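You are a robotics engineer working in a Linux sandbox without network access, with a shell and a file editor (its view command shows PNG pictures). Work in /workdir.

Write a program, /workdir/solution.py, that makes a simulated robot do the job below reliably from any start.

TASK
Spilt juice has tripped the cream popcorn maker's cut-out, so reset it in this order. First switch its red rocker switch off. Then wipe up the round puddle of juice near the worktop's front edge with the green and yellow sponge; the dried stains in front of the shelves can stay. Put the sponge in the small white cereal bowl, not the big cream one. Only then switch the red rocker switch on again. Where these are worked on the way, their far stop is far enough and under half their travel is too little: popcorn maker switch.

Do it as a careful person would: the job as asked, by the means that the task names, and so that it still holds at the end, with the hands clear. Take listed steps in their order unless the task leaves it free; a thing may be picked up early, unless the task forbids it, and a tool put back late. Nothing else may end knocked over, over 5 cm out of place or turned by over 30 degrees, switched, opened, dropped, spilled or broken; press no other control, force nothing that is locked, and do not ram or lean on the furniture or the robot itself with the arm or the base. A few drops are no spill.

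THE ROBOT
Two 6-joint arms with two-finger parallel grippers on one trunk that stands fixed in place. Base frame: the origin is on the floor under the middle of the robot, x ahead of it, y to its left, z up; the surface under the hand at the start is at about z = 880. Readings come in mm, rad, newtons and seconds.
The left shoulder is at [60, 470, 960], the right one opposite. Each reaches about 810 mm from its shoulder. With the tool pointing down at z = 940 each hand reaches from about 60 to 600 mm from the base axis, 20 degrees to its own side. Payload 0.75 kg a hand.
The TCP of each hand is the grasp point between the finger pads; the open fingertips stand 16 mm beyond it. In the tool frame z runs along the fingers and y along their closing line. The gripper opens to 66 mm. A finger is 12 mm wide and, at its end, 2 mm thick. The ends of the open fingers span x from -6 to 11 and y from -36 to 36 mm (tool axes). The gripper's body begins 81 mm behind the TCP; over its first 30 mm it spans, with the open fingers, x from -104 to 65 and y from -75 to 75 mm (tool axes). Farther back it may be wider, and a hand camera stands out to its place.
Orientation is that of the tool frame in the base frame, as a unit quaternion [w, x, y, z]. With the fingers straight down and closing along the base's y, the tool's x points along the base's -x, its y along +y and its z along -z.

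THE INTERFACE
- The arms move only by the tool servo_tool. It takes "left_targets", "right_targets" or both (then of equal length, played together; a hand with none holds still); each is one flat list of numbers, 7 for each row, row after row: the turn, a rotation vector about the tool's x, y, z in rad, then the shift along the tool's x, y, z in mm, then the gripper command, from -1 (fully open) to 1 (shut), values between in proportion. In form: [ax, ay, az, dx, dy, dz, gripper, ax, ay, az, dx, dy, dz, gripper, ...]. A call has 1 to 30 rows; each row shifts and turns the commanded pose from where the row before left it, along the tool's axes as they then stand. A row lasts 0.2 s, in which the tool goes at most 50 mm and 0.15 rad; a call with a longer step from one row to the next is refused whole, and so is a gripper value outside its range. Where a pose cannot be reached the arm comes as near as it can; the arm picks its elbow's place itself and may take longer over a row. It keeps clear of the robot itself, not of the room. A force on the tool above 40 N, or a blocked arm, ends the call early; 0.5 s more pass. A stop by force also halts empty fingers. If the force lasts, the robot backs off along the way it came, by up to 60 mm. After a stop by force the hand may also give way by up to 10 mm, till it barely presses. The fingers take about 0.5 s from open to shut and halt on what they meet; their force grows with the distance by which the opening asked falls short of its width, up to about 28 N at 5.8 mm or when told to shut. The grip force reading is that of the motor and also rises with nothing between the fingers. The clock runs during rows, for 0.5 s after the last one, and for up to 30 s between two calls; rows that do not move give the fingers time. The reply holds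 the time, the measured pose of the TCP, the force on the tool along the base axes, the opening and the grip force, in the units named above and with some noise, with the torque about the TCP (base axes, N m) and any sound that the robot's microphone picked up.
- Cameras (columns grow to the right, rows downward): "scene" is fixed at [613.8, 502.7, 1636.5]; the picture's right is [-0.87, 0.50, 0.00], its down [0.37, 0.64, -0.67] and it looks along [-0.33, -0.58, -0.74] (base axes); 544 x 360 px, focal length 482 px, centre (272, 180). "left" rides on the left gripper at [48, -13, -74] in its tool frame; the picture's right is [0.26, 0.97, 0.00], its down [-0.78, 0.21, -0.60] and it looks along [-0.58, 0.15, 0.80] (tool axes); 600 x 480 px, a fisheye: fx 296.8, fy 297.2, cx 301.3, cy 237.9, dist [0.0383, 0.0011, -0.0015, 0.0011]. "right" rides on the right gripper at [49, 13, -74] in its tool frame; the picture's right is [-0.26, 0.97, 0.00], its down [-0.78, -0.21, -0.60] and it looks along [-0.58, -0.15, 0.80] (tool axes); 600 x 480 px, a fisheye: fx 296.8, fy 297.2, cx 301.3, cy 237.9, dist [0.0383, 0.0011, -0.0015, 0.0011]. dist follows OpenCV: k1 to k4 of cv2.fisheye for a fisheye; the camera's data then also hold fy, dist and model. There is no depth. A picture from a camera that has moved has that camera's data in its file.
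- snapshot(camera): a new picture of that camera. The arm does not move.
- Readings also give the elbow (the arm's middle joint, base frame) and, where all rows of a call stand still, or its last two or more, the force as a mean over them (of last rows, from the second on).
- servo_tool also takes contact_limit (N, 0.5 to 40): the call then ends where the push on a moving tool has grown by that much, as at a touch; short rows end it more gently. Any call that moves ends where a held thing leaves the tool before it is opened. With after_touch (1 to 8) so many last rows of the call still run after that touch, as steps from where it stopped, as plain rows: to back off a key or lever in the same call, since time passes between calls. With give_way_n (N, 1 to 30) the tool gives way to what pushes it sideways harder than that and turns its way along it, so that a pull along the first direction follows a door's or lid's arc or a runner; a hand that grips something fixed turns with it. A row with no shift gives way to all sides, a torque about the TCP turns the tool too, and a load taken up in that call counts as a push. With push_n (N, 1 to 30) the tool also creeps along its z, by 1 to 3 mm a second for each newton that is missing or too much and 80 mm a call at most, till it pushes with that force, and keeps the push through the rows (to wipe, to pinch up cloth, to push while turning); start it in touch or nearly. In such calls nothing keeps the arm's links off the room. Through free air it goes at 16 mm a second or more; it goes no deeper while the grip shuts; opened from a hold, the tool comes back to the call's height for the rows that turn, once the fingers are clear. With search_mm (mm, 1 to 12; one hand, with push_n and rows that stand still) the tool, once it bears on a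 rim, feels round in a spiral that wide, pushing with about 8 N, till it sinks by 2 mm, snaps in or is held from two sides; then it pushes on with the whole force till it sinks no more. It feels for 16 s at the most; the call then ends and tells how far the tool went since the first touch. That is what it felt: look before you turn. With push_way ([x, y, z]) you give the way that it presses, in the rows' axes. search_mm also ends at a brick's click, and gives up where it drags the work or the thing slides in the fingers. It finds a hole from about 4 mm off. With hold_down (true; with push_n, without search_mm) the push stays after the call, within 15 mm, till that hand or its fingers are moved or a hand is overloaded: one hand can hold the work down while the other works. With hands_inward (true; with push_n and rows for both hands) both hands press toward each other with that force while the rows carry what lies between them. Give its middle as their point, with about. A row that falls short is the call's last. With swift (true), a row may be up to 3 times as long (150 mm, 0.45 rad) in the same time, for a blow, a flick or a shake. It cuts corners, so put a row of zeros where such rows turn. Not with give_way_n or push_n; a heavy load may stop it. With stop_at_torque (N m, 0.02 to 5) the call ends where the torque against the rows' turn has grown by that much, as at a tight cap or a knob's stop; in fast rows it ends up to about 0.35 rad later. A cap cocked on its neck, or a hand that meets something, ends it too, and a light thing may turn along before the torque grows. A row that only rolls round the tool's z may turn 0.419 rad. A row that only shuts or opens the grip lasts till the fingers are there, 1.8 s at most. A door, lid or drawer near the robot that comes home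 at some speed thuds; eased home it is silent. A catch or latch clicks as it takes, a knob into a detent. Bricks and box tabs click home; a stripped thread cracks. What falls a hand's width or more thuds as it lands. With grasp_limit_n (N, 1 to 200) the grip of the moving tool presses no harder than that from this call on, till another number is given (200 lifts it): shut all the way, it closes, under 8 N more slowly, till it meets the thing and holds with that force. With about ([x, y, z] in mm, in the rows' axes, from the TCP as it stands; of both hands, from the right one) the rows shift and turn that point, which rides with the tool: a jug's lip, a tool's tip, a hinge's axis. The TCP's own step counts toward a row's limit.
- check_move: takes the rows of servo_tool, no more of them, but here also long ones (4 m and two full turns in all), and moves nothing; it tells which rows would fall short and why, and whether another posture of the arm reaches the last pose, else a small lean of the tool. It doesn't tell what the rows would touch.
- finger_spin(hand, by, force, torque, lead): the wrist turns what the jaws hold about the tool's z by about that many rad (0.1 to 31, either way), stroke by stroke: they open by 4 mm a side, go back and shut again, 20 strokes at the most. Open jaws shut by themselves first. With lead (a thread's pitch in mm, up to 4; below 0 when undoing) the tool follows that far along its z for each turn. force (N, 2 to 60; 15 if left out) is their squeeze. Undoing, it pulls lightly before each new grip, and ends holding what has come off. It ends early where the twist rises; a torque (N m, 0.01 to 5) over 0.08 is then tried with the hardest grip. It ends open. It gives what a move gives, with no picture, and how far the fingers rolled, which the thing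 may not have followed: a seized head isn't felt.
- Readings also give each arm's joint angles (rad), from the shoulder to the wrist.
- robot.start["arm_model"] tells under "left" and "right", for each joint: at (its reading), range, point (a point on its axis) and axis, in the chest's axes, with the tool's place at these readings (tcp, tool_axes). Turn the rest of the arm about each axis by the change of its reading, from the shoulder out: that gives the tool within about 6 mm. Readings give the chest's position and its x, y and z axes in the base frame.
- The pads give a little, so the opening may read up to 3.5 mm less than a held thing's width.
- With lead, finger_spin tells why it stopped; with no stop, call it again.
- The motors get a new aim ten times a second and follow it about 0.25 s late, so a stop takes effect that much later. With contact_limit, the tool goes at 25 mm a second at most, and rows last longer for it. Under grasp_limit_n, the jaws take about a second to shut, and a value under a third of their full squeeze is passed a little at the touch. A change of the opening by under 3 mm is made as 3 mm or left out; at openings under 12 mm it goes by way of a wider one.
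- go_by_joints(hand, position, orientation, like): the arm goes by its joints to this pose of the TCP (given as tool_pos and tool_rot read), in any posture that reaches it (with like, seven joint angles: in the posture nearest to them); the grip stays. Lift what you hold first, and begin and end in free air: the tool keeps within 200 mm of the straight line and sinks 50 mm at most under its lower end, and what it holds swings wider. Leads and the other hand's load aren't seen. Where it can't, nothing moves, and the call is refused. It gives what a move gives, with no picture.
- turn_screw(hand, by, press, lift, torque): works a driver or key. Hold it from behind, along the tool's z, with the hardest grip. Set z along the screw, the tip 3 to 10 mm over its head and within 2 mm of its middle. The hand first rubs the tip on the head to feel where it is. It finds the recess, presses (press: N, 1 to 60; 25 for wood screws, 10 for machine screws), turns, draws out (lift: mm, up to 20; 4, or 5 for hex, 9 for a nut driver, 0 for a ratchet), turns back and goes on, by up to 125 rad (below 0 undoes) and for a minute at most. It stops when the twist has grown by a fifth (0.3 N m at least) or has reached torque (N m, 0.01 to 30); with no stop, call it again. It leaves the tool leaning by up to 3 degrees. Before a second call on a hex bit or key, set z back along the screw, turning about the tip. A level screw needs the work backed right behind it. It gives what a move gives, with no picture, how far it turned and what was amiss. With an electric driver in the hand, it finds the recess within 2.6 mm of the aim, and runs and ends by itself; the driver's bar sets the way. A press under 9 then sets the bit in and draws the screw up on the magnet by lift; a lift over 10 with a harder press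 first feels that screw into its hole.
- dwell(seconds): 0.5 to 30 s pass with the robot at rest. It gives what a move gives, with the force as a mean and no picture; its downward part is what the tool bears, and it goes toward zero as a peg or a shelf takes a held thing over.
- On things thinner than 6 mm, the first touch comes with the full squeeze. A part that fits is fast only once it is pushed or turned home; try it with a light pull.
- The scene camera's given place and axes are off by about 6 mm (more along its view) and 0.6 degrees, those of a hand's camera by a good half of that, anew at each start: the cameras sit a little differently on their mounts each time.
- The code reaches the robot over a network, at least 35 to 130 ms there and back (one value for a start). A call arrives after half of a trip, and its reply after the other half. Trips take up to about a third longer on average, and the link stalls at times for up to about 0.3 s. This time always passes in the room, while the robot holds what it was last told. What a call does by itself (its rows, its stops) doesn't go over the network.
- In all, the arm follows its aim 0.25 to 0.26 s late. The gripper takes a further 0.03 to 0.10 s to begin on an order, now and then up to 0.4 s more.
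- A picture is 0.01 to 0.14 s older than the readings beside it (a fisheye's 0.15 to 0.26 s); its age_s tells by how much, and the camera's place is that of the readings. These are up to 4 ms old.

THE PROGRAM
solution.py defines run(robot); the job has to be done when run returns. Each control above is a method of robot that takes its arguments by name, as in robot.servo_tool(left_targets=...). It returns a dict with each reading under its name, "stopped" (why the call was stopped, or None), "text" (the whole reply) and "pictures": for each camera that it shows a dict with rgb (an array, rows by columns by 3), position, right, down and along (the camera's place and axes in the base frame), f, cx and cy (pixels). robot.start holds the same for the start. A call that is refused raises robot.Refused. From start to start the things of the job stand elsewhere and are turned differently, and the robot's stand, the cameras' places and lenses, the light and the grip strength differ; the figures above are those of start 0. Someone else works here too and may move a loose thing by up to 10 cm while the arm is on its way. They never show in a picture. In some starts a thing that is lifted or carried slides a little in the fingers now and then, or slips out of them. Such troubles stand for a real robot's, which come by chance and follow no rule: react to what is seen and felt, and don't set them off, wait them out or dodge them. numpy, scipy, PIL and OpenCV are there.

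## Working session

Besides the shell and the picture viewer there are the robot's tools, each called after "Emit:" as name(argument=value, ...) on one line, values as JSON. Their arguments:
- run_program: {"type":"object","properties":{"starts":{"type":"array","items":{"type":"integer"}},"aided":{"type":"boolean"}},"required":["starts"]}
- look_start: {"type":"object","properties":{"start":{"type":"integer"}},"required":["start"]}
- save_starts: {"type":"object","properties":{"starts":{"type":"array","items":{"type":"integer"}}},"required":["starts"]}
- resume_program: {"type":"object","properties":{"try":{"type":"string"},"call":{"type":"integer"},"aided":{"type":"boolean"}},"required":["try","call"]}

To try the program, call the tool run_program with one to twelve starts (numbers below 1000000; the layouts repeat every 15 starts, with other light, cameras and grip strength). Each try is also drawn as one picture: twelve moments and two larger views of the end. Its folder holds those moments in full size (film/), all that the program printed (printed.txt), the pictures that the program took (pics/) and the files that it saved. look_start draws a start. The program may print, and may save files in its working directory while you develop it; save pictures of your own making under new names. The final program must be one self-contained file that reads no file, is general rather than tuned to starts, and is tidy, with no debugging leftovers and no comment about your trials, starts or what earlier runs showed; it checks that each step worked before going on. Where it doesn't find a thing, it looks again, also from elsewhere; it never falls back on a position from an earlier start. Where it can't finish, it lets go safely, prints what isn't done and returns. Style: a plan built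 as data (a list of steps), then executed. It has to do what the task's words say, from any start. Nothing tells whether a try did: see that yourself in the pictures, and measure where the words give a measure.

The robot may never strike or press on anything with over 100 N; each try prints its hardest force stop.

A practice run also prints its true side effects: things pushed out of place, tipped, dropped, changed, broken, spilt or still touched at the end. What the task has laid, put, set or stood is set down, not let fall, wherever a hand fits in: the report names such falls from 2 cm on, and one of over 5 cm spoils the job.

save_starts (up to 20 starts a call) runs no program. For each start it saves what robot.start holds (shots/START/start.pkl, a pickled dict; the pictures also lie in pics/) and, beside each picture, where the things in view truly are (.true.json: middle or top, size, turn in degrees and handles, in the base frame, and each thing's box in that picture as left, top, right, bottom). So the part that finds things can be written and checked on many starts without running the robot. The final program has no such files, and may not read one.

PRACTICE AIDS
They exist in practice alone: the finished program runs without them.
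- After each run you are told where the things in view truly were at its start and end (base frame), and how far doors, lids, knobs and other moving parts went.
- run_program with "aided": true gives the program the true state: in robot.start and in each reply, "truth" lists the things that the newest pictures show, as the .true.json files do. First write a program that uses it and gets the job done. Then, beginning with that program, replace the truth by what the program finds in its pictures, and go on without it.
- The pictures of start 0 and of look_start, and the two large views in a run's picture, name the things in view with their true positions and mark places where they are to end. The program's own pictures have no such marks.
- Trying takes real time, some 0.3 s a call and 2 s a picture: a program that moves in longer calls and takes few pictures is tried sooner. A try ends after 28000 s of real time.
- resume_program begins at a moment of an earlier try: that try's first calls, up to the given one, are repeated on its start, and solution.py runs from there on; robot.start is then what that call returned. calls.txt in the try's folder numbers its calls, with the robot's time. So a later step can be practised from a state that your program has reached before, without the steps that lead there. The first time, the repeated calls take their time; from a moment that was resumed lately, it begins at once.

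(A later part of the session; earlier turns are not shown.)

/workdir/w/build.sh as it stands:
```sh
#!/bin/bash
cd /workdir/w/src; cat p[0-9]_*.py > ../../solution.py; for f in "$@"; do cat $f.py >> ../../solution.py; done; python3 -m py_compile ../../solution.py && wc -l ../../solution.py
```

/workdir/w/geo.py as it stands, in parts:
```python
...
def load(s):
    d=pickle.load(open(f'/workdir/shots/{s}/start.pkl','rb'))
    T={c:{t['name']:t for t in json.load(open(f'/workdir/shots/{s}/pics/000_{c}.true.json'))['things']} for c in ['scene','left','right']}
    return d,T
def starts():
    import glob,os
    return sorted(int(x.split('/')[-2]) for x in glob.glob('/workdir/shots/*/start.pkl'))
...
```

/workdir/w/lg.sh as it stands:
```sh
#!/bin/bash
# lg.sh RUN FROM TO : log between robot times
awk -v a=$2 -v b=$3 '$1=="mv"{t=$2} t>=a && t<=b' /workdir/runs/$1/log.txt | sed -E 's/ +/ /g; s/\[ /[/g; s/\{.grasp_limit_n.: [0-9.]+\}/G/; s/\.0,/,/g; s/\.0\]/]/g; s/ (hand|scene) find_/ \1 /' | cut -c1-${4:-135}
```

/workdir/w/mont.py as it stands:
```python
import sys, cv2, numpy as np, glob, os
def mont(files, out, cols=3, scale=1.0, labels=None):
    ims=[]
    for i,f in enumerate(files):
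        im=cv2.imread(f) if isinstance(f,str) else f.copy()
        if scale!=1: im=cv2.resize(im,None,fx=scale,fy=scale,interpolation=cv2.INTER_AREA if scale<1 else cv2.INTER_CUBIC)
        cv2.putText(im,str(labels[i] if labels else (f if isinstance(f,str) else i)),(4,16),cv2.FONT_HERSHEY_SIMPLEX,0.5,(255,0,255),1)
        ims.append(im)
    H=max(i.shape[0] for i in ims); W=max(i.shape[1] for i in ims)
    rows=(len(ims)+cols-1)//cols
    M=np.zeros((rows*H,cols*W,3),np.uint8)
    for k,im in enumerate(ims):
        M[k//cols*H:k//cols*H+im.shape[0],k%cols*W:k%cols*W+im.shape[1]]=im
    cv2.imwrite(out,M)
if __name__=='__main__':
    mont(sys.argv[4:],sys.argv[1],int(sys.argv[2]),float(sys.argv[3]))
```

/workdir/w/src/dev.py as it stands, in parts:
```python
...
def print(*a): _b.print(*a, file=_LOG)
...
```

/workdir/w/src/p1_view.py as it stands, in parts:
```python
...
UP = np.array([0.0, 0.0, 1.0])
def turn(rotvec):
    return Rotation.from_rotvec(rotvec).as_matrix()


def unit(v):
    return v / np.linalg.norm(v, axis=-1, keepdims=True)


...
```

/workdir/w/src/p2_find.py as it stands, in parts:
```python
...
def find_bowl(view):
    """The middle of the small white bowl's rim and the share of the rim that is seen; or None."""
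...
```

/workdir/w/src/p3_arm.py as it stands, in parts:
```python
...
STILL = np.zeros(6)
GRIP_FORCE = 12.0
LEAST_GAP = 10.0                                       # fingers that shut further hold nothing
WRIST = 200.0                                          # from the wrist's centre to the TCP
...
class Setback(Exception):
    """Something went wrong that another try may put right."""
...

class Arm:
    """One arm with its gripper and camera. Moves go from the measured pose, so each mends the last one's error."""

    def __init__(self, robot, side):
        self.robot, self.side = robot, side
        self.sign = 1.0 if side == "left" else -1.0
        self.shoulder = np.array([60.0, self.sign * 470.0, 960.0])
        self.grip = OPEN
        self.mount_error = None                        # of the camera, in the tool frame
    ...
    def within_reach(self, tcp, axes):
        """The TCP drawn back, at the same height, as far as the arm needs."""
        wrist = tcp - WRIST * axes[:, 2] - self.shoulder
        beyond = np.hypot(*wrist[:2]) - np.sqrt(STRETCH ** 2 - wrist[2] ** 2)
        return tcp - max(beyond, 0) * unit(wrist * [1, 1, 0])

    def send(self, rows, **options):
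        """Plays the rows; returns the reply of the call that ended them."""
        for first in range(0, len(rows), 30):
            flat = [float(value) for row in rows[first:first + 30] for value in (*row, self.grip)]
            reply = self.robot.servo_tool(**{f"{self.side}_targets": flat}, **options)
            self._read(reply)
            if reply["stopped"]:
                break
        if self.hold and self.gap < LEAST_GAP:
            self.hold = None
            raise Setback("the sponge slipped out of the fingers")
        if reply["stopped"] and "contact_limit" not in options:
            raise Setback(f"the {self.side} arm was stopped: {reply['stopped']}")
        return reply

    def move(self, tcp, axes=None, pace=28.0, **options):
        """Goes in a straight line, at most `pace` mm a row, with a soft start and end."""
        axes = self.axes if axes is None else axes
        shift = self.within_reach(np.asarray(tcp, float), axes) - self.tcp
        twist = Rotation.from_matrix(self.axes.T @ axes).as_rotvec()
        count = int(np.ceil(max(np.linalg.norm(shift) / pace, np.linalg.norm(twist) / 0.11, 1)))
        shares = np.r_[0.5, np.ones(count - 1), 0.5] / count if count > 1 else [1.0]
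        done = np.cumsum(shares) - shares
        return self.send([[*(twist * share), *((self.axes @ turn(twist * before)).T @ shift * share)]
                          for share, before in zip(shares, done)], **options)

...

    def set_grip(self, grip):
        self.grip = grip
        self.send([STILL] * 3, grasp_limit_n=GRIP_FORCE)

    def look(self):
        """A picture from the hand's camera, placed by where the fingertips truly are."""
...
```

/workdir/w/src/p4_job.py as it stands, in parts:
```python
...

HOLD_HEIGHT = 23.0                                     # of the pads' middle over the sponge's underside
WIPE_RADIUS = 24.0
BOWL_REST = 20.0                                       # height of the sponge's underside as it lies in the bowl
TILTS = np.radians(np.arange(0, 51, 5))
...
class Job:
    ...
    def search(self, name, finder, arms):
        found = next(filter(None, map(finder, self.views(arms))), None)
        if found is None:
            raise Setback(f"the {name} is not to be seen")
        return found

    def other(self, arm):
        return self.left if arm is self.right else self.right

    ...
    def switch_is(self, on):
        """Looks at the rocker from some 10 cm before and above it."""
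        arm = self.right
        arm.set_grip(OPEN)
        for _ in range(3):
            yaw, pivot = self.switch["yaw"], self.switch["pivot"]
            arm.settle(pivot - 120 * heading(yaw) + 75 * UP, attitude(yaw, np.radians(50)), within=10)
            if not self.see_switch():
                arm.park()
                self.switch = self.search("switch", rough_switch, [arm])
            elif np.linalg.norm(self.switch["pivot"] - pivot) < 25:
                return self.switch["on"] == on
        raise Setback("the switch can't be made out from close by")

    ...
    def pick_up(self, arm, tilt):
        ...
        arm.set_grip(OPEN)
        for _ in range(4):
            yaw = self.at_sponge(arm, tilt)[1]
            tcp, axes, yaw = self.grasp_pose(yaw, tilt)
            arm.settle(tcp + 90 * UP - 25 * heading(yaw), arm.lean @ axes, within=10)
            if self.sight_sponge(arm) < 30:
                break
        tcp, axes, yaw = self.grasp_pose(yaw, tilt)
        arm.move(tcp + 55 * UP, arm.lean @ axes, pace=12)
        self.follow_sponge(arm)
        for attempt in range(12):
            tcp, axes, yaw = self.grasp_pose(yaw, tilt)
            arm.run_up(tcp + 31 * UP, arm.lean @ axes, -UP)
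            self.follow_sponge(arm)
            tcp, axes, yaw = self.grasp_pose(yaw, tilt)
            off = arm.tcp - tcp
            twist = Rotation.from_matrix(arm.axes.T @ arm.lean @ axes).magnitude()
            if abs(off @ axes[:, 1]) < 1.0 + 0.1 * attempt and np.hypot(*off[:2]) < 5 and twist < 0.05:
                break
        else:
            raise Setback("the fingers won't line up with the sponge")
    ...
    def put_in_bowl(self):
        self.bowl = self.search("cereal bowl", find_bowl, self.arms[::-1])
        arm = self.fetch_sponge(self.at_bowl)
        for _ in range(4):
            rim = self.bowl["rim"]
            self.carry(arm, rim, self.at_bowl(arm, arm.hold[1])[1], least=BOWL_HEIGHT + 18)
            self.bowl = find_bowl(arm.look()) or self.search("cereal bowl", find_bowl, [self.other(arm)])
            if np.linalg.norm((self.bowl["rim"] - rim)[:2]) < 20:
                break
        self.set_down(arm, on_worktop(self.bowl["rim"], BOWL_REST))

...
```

View /tmp/a.png

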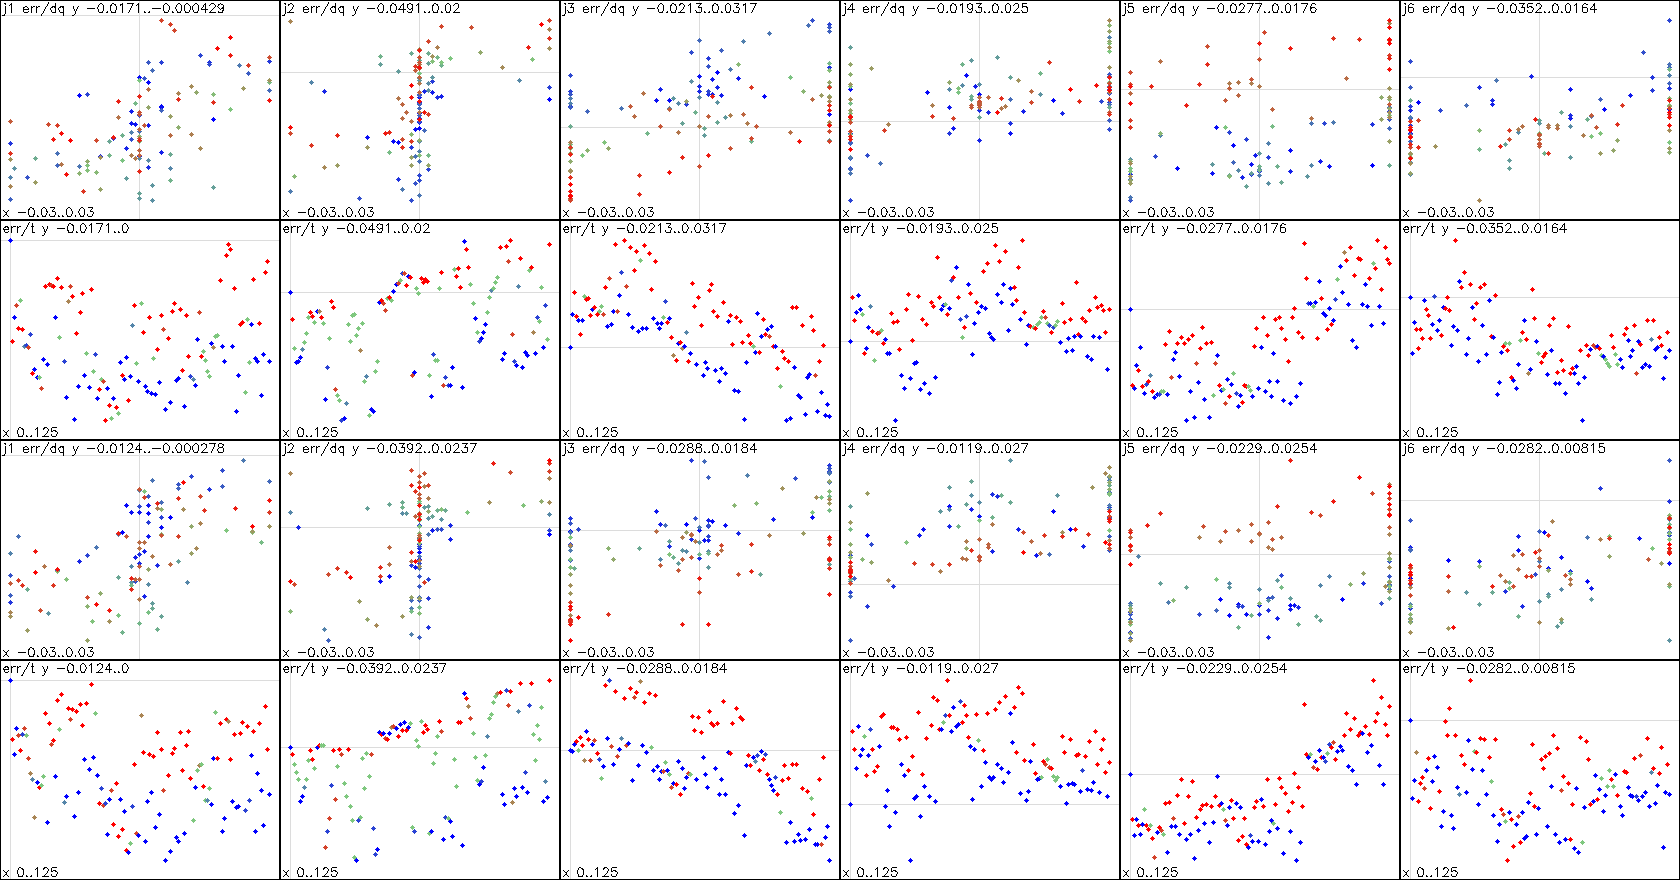

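```bash
cd /workdir/w; cat > vv.py <<'E'
# vv.py run cols scale n n n ...
import sys, pickle, numpy as np
from mont import mont
r=sys.argv[1]; ns=sys.argv[4:]
mont([np.ascontiguousarray(pickle.load(open(f'/workdir/runs/{r}/v{int(n):03d}.pkl','rb'))['cam']['rgb'][...,::-1]) for n in ns],'/tmp/a.png',int(sys.argv[2]),float(sys.argv[3]),ns)
E
python3 vv.py 011_start0 3 0.9 41 42 43 44 45 46
```

```text
(no output)
```

View /tmp/a.png

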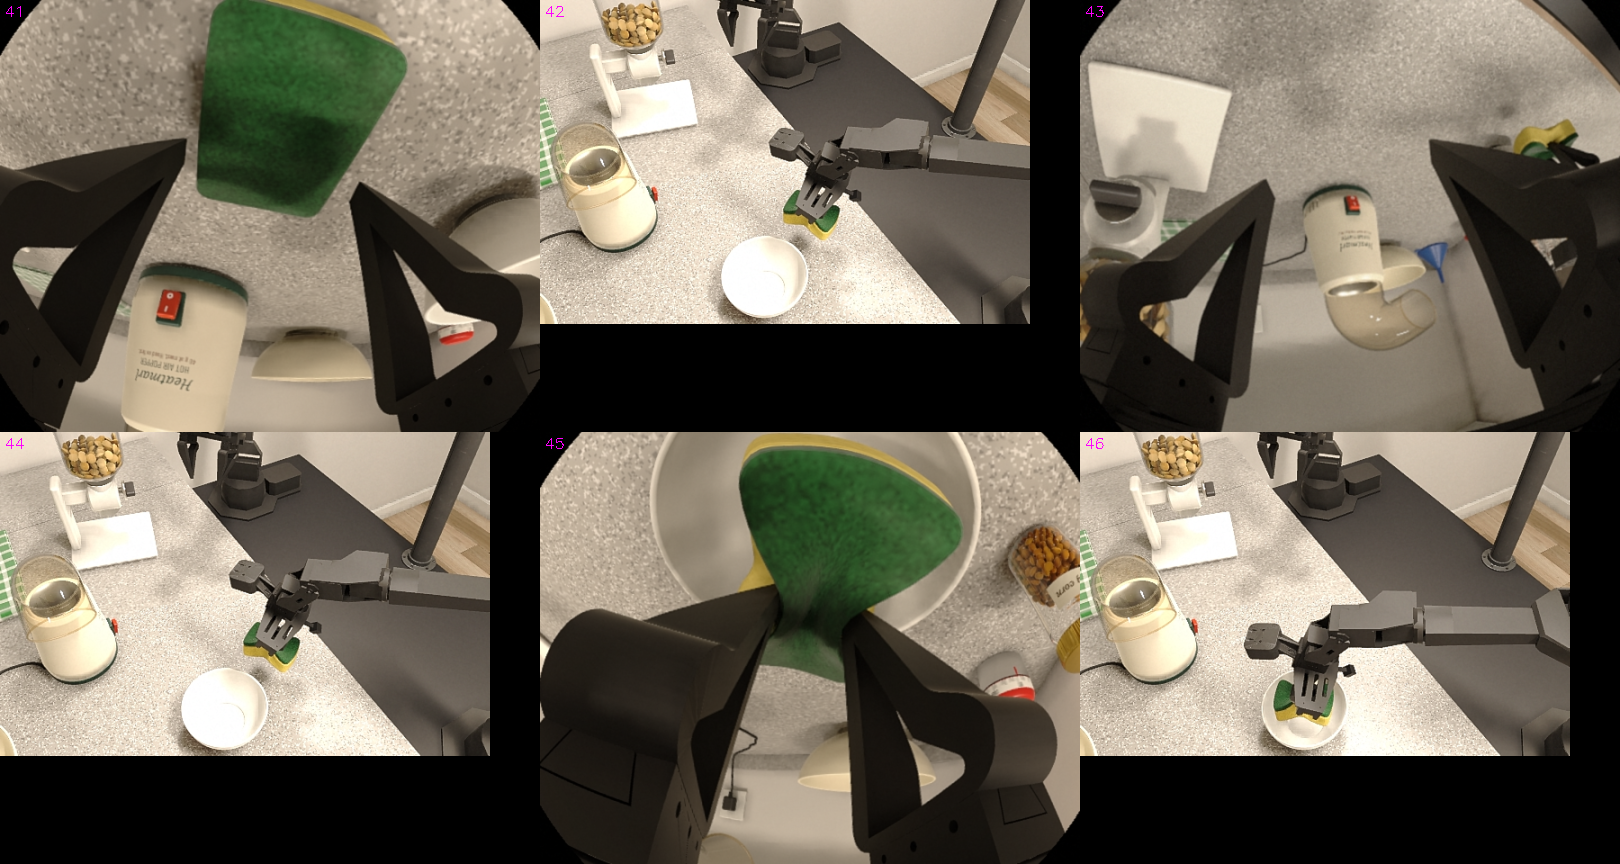

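```bash
cd /workdir/w; python3 - <<'E'
p='src/p3_arm.py'; s=open(p).read()
a=s.index('    def move(self'); b=s.index('    def set_grip(')
s=s[:a]+'''    def raised(self, pose, share):
        """The pose with the whole arm swung up about the shoulder by this share of the joint's slack."""
        tcp, axes = pose
        swing = turn(share * SLACK * unit(np.cross(tcp - WRIST * axes[:, 2] - self.shoulder, UP)))
        return self.shoulder + swing @ (tcp - self.shoulder), swing @ axes

    def go_through(self, poses):
        """Passes through the poses a little high and then lets down, so that the sticky shoulder never leaves it low."""
        path = [(self.tcp, self.axes), *poses]
        path = [path[0], *(self.raised(pose, 1) for pose in path), *(self.raised(path[-1], s) for s in (0.6, 0.25, 0))]
        self.send([np.r_[Rotation.from_matrix(axes.T @ next_axes).as_rotvec(), (next_tcp - tcp) @ axes]
                   for (tcp, axes), (next_tcp, next_axes) in zip(path, path[1:])])

    def move(self, tcp, axes=None, pace=28.0):
        axes = self.axes if axes is None else axes
        self.go_through(line((self.tcp, self.axes), (self.within_reach(np.asarray(tcp, float), axes), axes), pace))

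    def settle(self, tcp, axes, within=3.0, pace=28.0):
        """Moves, and moves again while the soft joints leave the tool off its aim."""
        for _ in range(4):
            self.move(tcp, axes, pace)
            if np.linalg.norm(self.within_reach(tcp, axes) - self.tcp) < within:
                return

    def run_up(self, tcp, axes, way):
        """Backs off and comes in along `way`, so that the joints' friction always ends up on the same side."""
        back = (tcp - 25 * way, axes)
        self.go_through([*line((self.tcp, self.axes), back, 15), *line(back, (tcp, axes), 9)])

'''+s[b:]
s=s.replace('''class Arm:''','''def line(start, end, pace):
    """Poses on the straight way, at most `pace` mm apart, with a soft start and end."""
    shift, twist = end[0] - start[0], Rotation.from_matrix(start[1].T @ end[1]).as_rotvec()
    count = int(np.ceil(max(np.linalg.norm(shift) / pace, np.linalg.norm(twist) / 0.11, 1)))
    return [(start[0] + share * shift, start[1] @ turn(share * twist)) for share in np.r_[(np.arange(count) + 0.5) / count, 1]]


class Arm:''')
s=s.replace("GRIP_FORCE = 12.0\n","GRIP_FORCE = 9.0\nSLACK = 0.05                                           # the angle by which friction lets the shoulder trail, both ways\n")
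s=s.replace('''        if reply["stopped"] and "contact_limit" not in options:
            raise Setback(f"the {self.side} arm was stopped: {reply['stopped']}")
        return reply
''','''        if reply["stopped"]:
            raise Setback(f"the {self.side} arm {reply['stopped']}")
''').replace('''        """Plays the rows; returns the reply of the call that ended them."""
''','')
open(p,'w').write(s)

p='src/p4_job.py'; s=open(p).read()
s=s.replace('HOLD_HEIGHT = 23.0 ','HOLD_HEIGHT = 19.0 ').replace('BOWL_REST = 20.0','BOWL_REST = 23.0').replace('tcp + 31 * UP','tcp + 34 * UP').replace('tcp + 55 * UP','tcp + 60 * UP')
s=s.replace('''        for _ in range(3):
            arm.move(tcp - 4 * UP, pace=4, contact_limit=6)
            if arm.tcp[2] < tcp[2] + 8:
                break
''','''        arm.move(tcp, arm.lean @ axes, pace=6)
''')
s=s.replace('''self.bowl = find_bowl(arm.look()) or self.search("cereal bowl", find_bowl, [self.other(arm)])''','''self.bowl = find_bowl(arm.look()) or self.bowl''')
open(p,'w').write(s)
E
./build.sh dev
```

```text
1043 ../../solution.py
```

Emit:
run_program(starts=[0,9], aided=true)

```text
start 0: the program ran to its end; ended at 258 s after 150 calls; force stops 0; side effects: cereal bowl was pushed out of place; picture: runs/012_start0/film.png
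truly, at the start (base frame, mm): popcorn maker switch middle [572.0, -110.0, 932.0], turned to 12.0 degrees (shut -12.0, open 12.0); sponge middle [431.0, -191.0, 896.0]; cereal bowl middle [465.0, 167.0, 914.0], turned -119.0 degrees; dispenser knob middle [418.0, -406.0, 1031.0], turned to -0.0 degrees (shut 0.0, open 360.0); dispenser lid middle [470.0, -420.0, 1259.0], turned -105.0 degrees; cereal dispenser middle [480.0, -423.0, 1060.0], turned -105.0 degrees; popcorn maker hood middle [650.0, -69.0, 1117.0], turned 180.0 degrees; jar lid middle [550.0, 320.0, 972.0], turned -80.0 degrees; popcorn maker middle [648.0, -110.0, 971.0], turned 180.0 degrees; popping corn jar middle [550.0, 320.0, 927.0], turned -80.0 degrees
truly, at the end (base frame, mm): popcorn maker switch middle [575.0, -107.0, 932.0], turned to 12.0 degrees (shut -12.0, open 12.0); sponge middle [482.0, 187.0, 936.0]; cereal bowl middle [500.0, 209.0, 914.0], turned -125.0 degrees; dispenser knob middle [418.0, -406.0, 1031.0], turned to -0.0 degrees (shut 0.0, open 360.0); cereal dispenser middle [480.0, -423.0, 1060.0], turned -105.0 degrees; jar lid middle [552.0, 324.0, 972.0], turned -78.0 degrees; popping corn jar middle [552.0, 324.0, 927.0], turned -78.0 degrees; popcorn maker hood middle [654.0, -68.0, 1117.0], turned 178.0 degrees; popcorn maker middle [651.0, -109.0, 971.0], turned 178.0 degrees
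truly, parts that move: popcorn maker switch turns from -12 (shut) to 12 (open) degrees: 12 at the start, -12 to 12 on the way, 12 at the end; dispenser knob turns from 0 (shut) to 360 (open) degrees: -0 at the start, -0 to -0 on the way, -0 at the end; dial turns from 0 (shut) to 355 (open) degrees: 0 at the start, 0 to 0 on the way, 0 at the end

start 9: the program crashed; ended at 367 s after 230 calls; force stops 3, the hardest at 40 N; side effects: sponge is still touched; picture: runs/012_start9/film.png
truly, at the start (base frame, mm): popcorn maker switch middle [622.0, -110.0, 932.0], turned to 12.0 degrees (shut -12.0, open 12.0); sponge middle [408.0, -222.0, 896.0]; cereal bowl middle [597.0, 91.0, 914.0], turned 20.0 degrees; dispenser knob middle [468.0, -406.0, 1031.0], turned to -0.0 degrees (shut 0.0, open 360.0); cereal dispenser middle [530.0, -423.0, 1060.0], turned -105.0 degrees; jar lid middle [600.0, 320.0, 972.0], turned -80.0 degrees; popcorn maker hood middle [700.0, -69.0, 1117.0], turned -180.0 degrees; popping corn jar middle [600.0, 320.0, 927.0], turned -80.0 degrees
truly, at the end (base frame, mm): popcorn maker switch middle [623.0, -111.0, 931.0], turned to -12.0 degrees (shut -12.0, open 12.0); sponge middle [448.0, -108.0, 969.0]; cereal bowl middle [597.0, 91.0, 914.0], turned 20.0 degrees; popcorn maker middle [699.0, -110.0, 971.0], turned -179.0 degrees; dispenser knob middle [468.0, -406.0, 1031.0], turned to -0.0 degrees (shut 0.0, open 360.0); popcorn maker hood middle [701.0, -70.0, 1117.0], turned -179.0 degrees; cereal dispenser middle [530.0, -423.0, 1060.0], turned -105.0 degrees
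truly, parts that move: popcorn maker switch turns from -12 (shut) to 12 (open) degrees: 12 at the start, -12 to 12 on the way, -12 at the end; dispenser knob turns from 0 (shut) to 360 (open) degrees: -0 at the start, -0 to -0 on the way, -0 at the end; right pantry counter cupboard door turns from 0 (shut) to 94 (open) degrees: 0 at the start, 0 to 0 on the way, 0 at the end; top right pantry counter drawer slides from 0 (shut) to 705 (open) mm: 0 at the start, 0 to 0 on the way, 0 at the end; dial turns from 0 (shut) to 355 (open) degrees: 0 at the start, 0 to 0 on the way, 0 at the end
Traceback (most recent call last):
  File "solution.py", line 1043, in run
    _run(_Rob(robot))
    ~~~~^^^^^^^^^^^^^
  File "solution.py", line 991, in run
    job.clear_hands()
    ~~~~~~~~~~~~~~~^^
  File "solution.py", line 943, in clear_hands
    self.set_down(arm, on_worktop(arm.tcp))
    ~~~~~~~~~~~~~^^^^^^^^^^^^^^^^^^^^^^^^^^
  File "solution.py", line 1038, in g
    return f(self, *a, **k)
  File "solution.py", line 822, in set_down
    arm.settle(tcp + 15 * UP, arm.lean @ axes, within=4, pace=10)
    ~~~~~~~~~~^^^^^^^^^^^^^^^^^^^^^^^^^^^^^^^^^^^^^^^^^^^^^^^^^^^
  File "solution.py", line 535, in settle
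    self.move(tcp, axes, pace)
    ~~~~~~~~~^^^^^^^^^^^^^^^^^
  File "solution.py", line 530, in move
    self.go_through(line((self.tcp, self.axes), (self.within_reach(np.asarray(tcp, float), axes), axes), pace))
    ~~~~~~~~~~~~~~~^^^^^^^^^^^^^^^^^^^^^^^^^^^^^^^^^^^^^^^^^^^^^^^^^^^^^^^^^^^^^^^^^^^^^^^^^^^^^^^^^^^^^^^^^^^^
  File "solution.py", line 525, in go_through
    self.send([np.r_[Rotation.from_matrix(axes.T @ next_axes).as_rotvec(), (next_tcp - tcp) @ axes]
    ~~~~~~~~~^^^^^^^^^^^^^^^^^^^^^^^^^^^^^^^^^^^^^^^^^^^^^^^^^^^^^^^^^^^^^^^^^^^^^^^^^^^^^^^^^^^^^^
  File "solution.py", line 513, in send
    raise Setback(f"the {self.side} arm {reply['stopped']}")
<run_path>.Setback: the left arm stopped in row 3 (left hand): the force on the tool passed its limit at 40 N (the readings are from after the stop); the commanded pose is now the measured one
```

```bash
cd /workdir; w/lg.sh 012_start0 40 215 130 | grep -v ' G $' | sed -E 's/ F \[[^]]*\]//' | head -90
```

```text
 mv 40 r 7 [510.4 -103.2 924.3] gap 0.0 HEARD click
 mv 44 r 9 [455.3 -119. 1028.5] gap 65.8 
 mv 46 r 6 [456.2 -116.7 1006.6] gap 65.8 
 v013 hand switch pivot=[571.1 -98.9 931.4] yaw=2.7 lean=[-4. -3.7] on=0.0 | true [576, -111, 931] -12.0
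switch the popcorn maker off: done
 v014 scene sponge top=[432.8 -192.4 912.1] yaw=23.2 lean=[-0. 0.] share=0.58 | true [431, -191, 896] 
 > pick_up 47s right 5
 mv 50 l 6 [289.9 242. 1119.6] gap 66.0 
 mv 55 r 13 [411.8 -199.6 993.3] gap 65.8 
 v015 hand sponge top=[431.1 -187.8 918.7] yaw=27.9 lean=[-4.6 1.1] share=0.97 | true [431, -191, 896] 
 mv 59 r 8 [435.5 -186.5 970.2] gap 65.8 
 v016 hand sponge top=[431.8 -189.4 916.5] yaw=27.9 lean=[-4.6 0.8] share=0.98 | true [431, -191, 896] 
 mv 63 r 10 [435.3 -186.3 945.1] gap 65.8 
 v017 hand sponge top=[430.9 -190.6 915.2] yaw=28.2 lean=[-4. 0.4] share=0.98 | true [431, -191, 896] 
 mv 68 r 11 [434.9 -188.9 940.4] gap 65.8 
 v018 hand sponge top=[430.5 -191. 915.3] yaw=28.2 lean=[-4. 0.5] share=0.98 | true [431, -191, 896] 
 mv 72 r 10 [437.1 -189.9 910.3] gap 66.0 
 mv 78 r 8 [434.9 -190.6 930.2] gap 31.0 
 > carry 78s right [370.3 -29.2 880. ] 55
 mv 82 r 14 [373.6 -24.7 925.1] gap 21.1 
 mv 84 r 8 [370. -21.5 911. ] gap 20.2 
 mv 91 r 30 [391.4 -9.5 906.4] gap 19.0 {'push_n': 5} 
 mv 94 r 10 [372.4 -26. 909.5] gap 19.0 {'push_n': 5} 
 mv 96 r 7 [370.9 -24.7 920.9] gap 19.0 
 > carry 96s right [340.3 -179.2 880. ] 55
 mv 99 r 13 [342.6 -173.1 925. ] gap 19.0 
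wipe up the puddle: not done yet
 > carry 102s right [347.2 -14.8 880. ] 58
 mv 105 r 14 [349.6 -14.4 921.8] gap 19.0 
 mv 107 r 8 [348.8 -7.4 910.6] gap 19.0 
 mv 114 r 30 [369.8 4.9 906.6] gap 19.0 {'push_n': 5} 
 mv 117 r 10 [351.5 -12. 909.1] gap 19.0 {'push_n': 5} 
 mv 119 r 7 [348.5 -11.3 920.8] gap 19.0 
 > carry 119s right [340.3 -179.2 880. ] 58
 mv 122 r 14 [341.4 -172.3 925.5] gap 19.0 
wipe up the puddle: done
 v025 scene bowl rim=[464.7 171.4 948.5] share=0.93 | true [465, 167, 914] 
 > pass_over 125s right at_bowl
 > carry 125s right [310.3 0. 880. ] 90
 mv 129 r 14 [310.6 0.6 921.7] gap 19.0 
 > set_down 129s right [310.3 0. 880. ]
 mv 131 r 6 [309.2 3.9 918.7] gap 18.8 
 mv 133 r 8 [309.6 8. 909.7] gap 18.8 
 mv 137 r 11 [314. 4.7 945.5] gap 66.0 
 mv 140 r 9 [314.2 5.4 1028.9] gap 66.0 
 mv 143 r 15 [288.4 -244. 1120.5] gap 66.0 
 v026 scene sponge top=[303.2 -0.8 913.4] yaw=82.7 lean=[-0. 0.] share=1.0 | true [302, -2, 896] 
 > pick_up 143s left 0
 mv 146 r 6 [289.8 -240.4 1118.2] gap 66.0 
 mv 151 l 16 [306.3 18.9 996.8] gap 66.0 
 v027 hand sponge top=[298.9 0.6 921. ] yaw=82.6 lean=[1. 1.3] share=1.0 | true [302, -2, 896] 
 mv 155 l 8 [298.4 -4.3 968.4] gap 66.0 
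 v028 hand sponge top=[298.8 1.7 918.9] yaw=82.8 lean=[0.6 0.7] share=1.0 | true [302, -2, 896] 
 mv 159 l 10 [297.4 -2.6 946.3] gap 66.0 
 v029 hand sponge top=[299.1 2.7 918. ] yaw=83.0 lean=[0.2 0.8] share=1.0 | true [302, -2, 896] 
 mv 163 l 10 [299.2 -3. 913.7] gap 66.0 
 mv 170 l 8 [298.9 -3. 936. ] gap 24.2 
 > carry 170s left [464.7 171.4 948.5] -36
 mv 172 l 9 [298.6 -3.6 988.8] gap 17.9 
 mv 176 l 18 [466.8 168.5 988.8] gap 17.8 
 v030 hand bowl None | true [516, 228, 914] 
 > set_down 177s left [464.7 171.4 903. ]
 mv 180 l 10 [468.3 167.8 944. ] gap 17.6 
 mv 183 l 9 [469.5 166.9 930.1] gap 17.6 
 mv 187 l 11 [469.4 169.1 965.4] gap 66.0 
 mv 189 r 6 [290.4 -239.5 1119.7] gap 66.0 
 mv 191 l 8 [469.2 170.7 1030.1] gap 66.0 
 mv 194 l 13 [288.9 241.3 1125.2] gap 66.0 
put the sponge in the cereal bowl: done
 mv 199 r 14 [450.3 -106.2 1005.2] gap 66.0 
 v032 hand switch pivot=[572.1 -97.4 931.4] yaw=5.2 lean=[-4.4 -3.8] on=0.0 | true [576, -111, 931] -12.0
 mv 203 r 10 [494.3 -91.9 970.6] gap 66.0 
 v033 hand switch pivot=[574.6 -95.9 932.4] yaw=6.6 lean=[-5.2 -4.9] on=1.0 | true [576, -111, 931] -12.0
 mv 207 r 8 [515.1 -101.5 939.6] gap 66.0 
 v034 hand switch pivot=[574.4 -96. 933.3] yaw=6.3 lean=[-4.6 -3.9] on=1.0 | true [576, -111, 931] -12.0
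 mv 211 r 10 [533. -99.1 944.4] gap 66.0 
 v035 hand switch pivot=[576. -97.5 933.4] yaw=7.5 lean=[-4.7 -5. ] on=1.0 | true [576, -111, 931] -12.0
 mv 215 r 11 [532.9 -101.9 949.4] gap 66.0 
 v036 hand switch pivot=[574.8 -97.3 934.1] yaw=6.5 lean=[-4.8 -3.9] on=1.0 | true [576, -111, 931] -12.0
```

View /workdir/runs/012_start0/film.png

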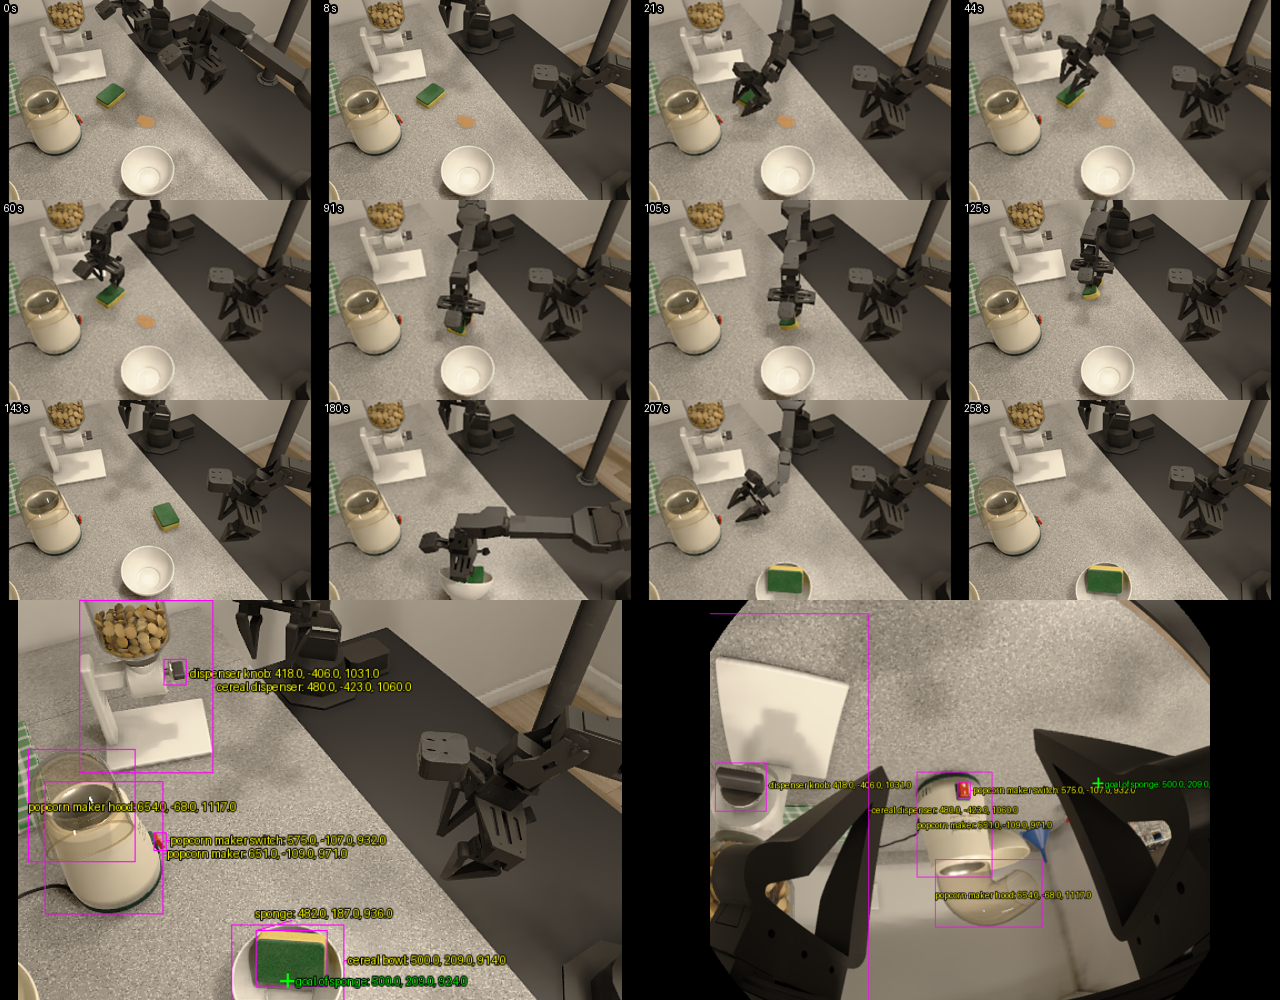

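```bash
cd /workdir/w; python3 vv.py 012_start0 3 0.8 29 30 31; grep -n -E 'stopped|^ >|^[a-zN]' ../runs/012_start9/log.txt | sed -E 's/ +/ /g' | cut -c1-170 | tail -32
```

```text
64: > set_down 116s right [367.5 -90. 880. ]
72: > pick_up 130s left 35
79:put the sponge in the cereal bowl: the sponge was moved
80: > recover 143s
88: > pick_up 154s left 35
95:put the sponge in the cereal bowl: the sponge was moved
96: > recover 166s
104: > pick_up 177s left 35
112:put the sponge in the cereal bowl: the sponge was moved
113: > recover 191s
121: > pick_up 202s left 35
128:put the sponge in the cereal bowl: the sponge was moved
129: > recover 214s
137: > pick_up 225s left 35
145:put the sponge in the cereal bowl: the sponge was moved
146: > recover 239s
154: > pick_up 250s left 35
161:put the sponge in the cereal bowl: the sponge was moved
162: > recover 263s
170: > pick_up 274s left 35
200: > carry 338s left [602.1 94.4 948. ] -35
204: > carry 346s left [ 564.3 -297.8 947.9] -57
207: > set_down 352s left [ 564.3 -297.8 903. ]
209: mv 356 l 6 [ 446.1 -127.3 944.2] F [-11.6 16.6 -4.8] gap 12.4 stopped in row 5 (left hand): the force on the tool passed its limit at 40 N (the readings are from aft
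210:put the sponge in the cereal bowl: the left arm stopped in row 5 (left hand): the force on the tool passed its limit at 40 N (the readings are from after the stop); t
211: > recover 356s
215: > carry 360s left [602.1 94.3 948. ] -35
217: mv 363 l 19 [ 439.7 -112.4 1006.5] F [-19.1 29.2 -9.6] gap 12.6 stopped in row 3 (left hand): the force on the tool passed its limit at 40 N (the readings are from a
218:put the sponge in the cereal bowl: the left arm stopped in row 3 (left hand): the force on the tool passed its limit at 40 N (the readings are from after the stop); t
219:Not done: put the sponge in the cereal bowl; switch the popcorn maker on
222: > set_down 366s left [ 439.7 -112.4 880. ]
223: mv 367 l 14 [ 439.2 -112.9 1009.1] F [-17.5 25.2 -8.8] gap 12.6 stopped in row 3 (left hand): the force on the tool passed its limit at 40 N (the readings are from a
```

View /tmp/a.png

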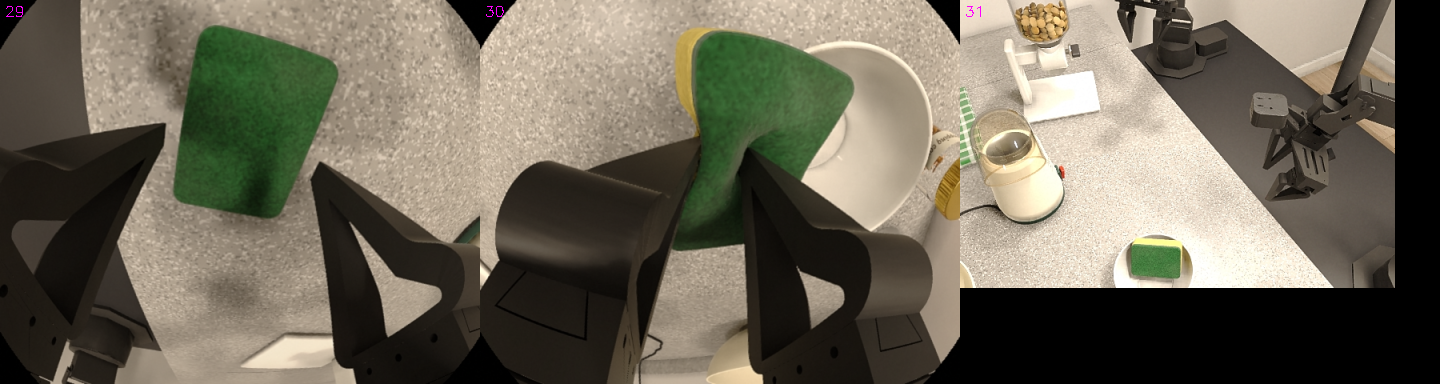

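```bash
cd /workdir/w; cat > /tmp/lay.py <<'E'
import sys; sys.path.insert(0,'/workdir/w')
from geo import *
seen={}
for s in starts():
    d,T=load(s); A={}
    for c in T: A.update(T[c])
    if all(k in A for k in('sponge','cereal bowl','popcorn maker switch')) and s%15 not in seen:
        sp=np.array(A['sponge']['centre']); b=np.array(A['cereal bowl']['centre']); sw=np.array(A['popcorn maker switch']['pivot'])
        c=np.array(A['sponge']['corners']); e=[c[1]-c[0],c[2]-c[1]]; e=max(e,key=np.linalg.norm); yaw=np.degrees(np.arctan2(e[1],e[0]))%180
        pu=sw+[-205,75,0]; L=lambda p:int(np.hypot(p[0]-60,p[1]-470)); R=lambda p:int(np.hypot(p[0]-60,p[1]+470))
        seen[s%15]=f'{s%15:2d} sw {sw[:2].astype(int)} R{R(sw)} | sponge {sp[:2].astype(int)} yaw {yaw:3.0f} R{R(sp)} L{L(sp)} | puddle R{R(pu)} L{L(pu)} | bowl {b[:2].astype(int)} R{R(b)} L{L(b)}'
for k in sorted(seen): print(seen[k])
E
python3 /tmp/lay.py; grep -n 'grasp_limit' ../runs/012_start0/calls.txt | cut -c1-60 | head; sed -n 38,46p ../runs/012_start0/calls.txt | cut -c1-100
```

```text
 0 sw [ 575 -110] R628 | sponge [ 431 -191] yaw  23 R464 L757 | puddle R534 L592 | bowl [465 167] R754 L505
 1 sw [ 625 -110] R669 | sponge [ 430 -160] yaw 177 R482 L730 | puddle R564 L620 | bowl [381 197] R740 L421
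 2 sw [576 -10] R691 | sponge [273 -66] yaw 100 R456 L576 | puddle R618 L510 | bowl [538 230] R847 L534
 3 sw [ 576 -110] R629 | sponge [ 429 -172] yaw  22 R474 L740 | puddle R534 L593 | bowl [452 140] R725 L512
 4 sw [ 625 -110] R669 | sponge [ 324 -216] yaw  98 R366 L735 | puddle R564 L620 | bowl [544 149] R785 L580
 5 sw [ 576 -160] R601 | sponge [ 412 -287] yaw 111 R396 L834 | puddle R494 L636 | bowl [467 109] R707 L544
 6 sw [ 626 -160] R645 | sponge [ 504 -210] yaw 159 R514 L812 | puddle R527 L662 | bowl [382  69] R627 L514
 7 sw [626 -60] R698 | sponge [ 351 -141] yaw  25 R439 L676 | puddle R604 L580 | bowl [596 129] R803 L635
 8 sw [626 -60] R698 | sponge [ 381 -172] yaw  35 R438 L717 | puddle R604 L580 | bowl [635 167] R858 L649
 9 sw [ 626 -110] R670 | sponge [ 408 -222] yaw 126 R427 L774 | puddle R565 L620 | bowl [597  91] R776 L657
10 sw [ 576 -110] R629 | sponge [ 350 -223] yaw 117 R380 L751 | puddle R534 L593 | bowl [455 138] R725 L515
11 sw [576 -60] R659 | sponge [ 384 -108] yaw  12 R485 L662 | puddle R576 L551 | bowl [346 246] R771 L363
12 sw [ 576 -110] R629 | sponge [ 297 -146] yaw  98 R401 L660 | puddle R534 L593 | bowl [548 160] R796 L578
14 sw [ 576 -160] R601 | sponge [ 274 -213] yaw  27 R334 L715 | puddle R494 L636 | bowl [468 124] R720 L534
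38 51.4 s servo_tool
39 54.6 s servo_tool
40 55.7 s dwell
41 55.8 s snapshot
42 58.6 s servo_tool
43 59.7 s dwell
44 59.9 s snapshot
45 63.0 s servo_tool
46 64.2 s dwell
```

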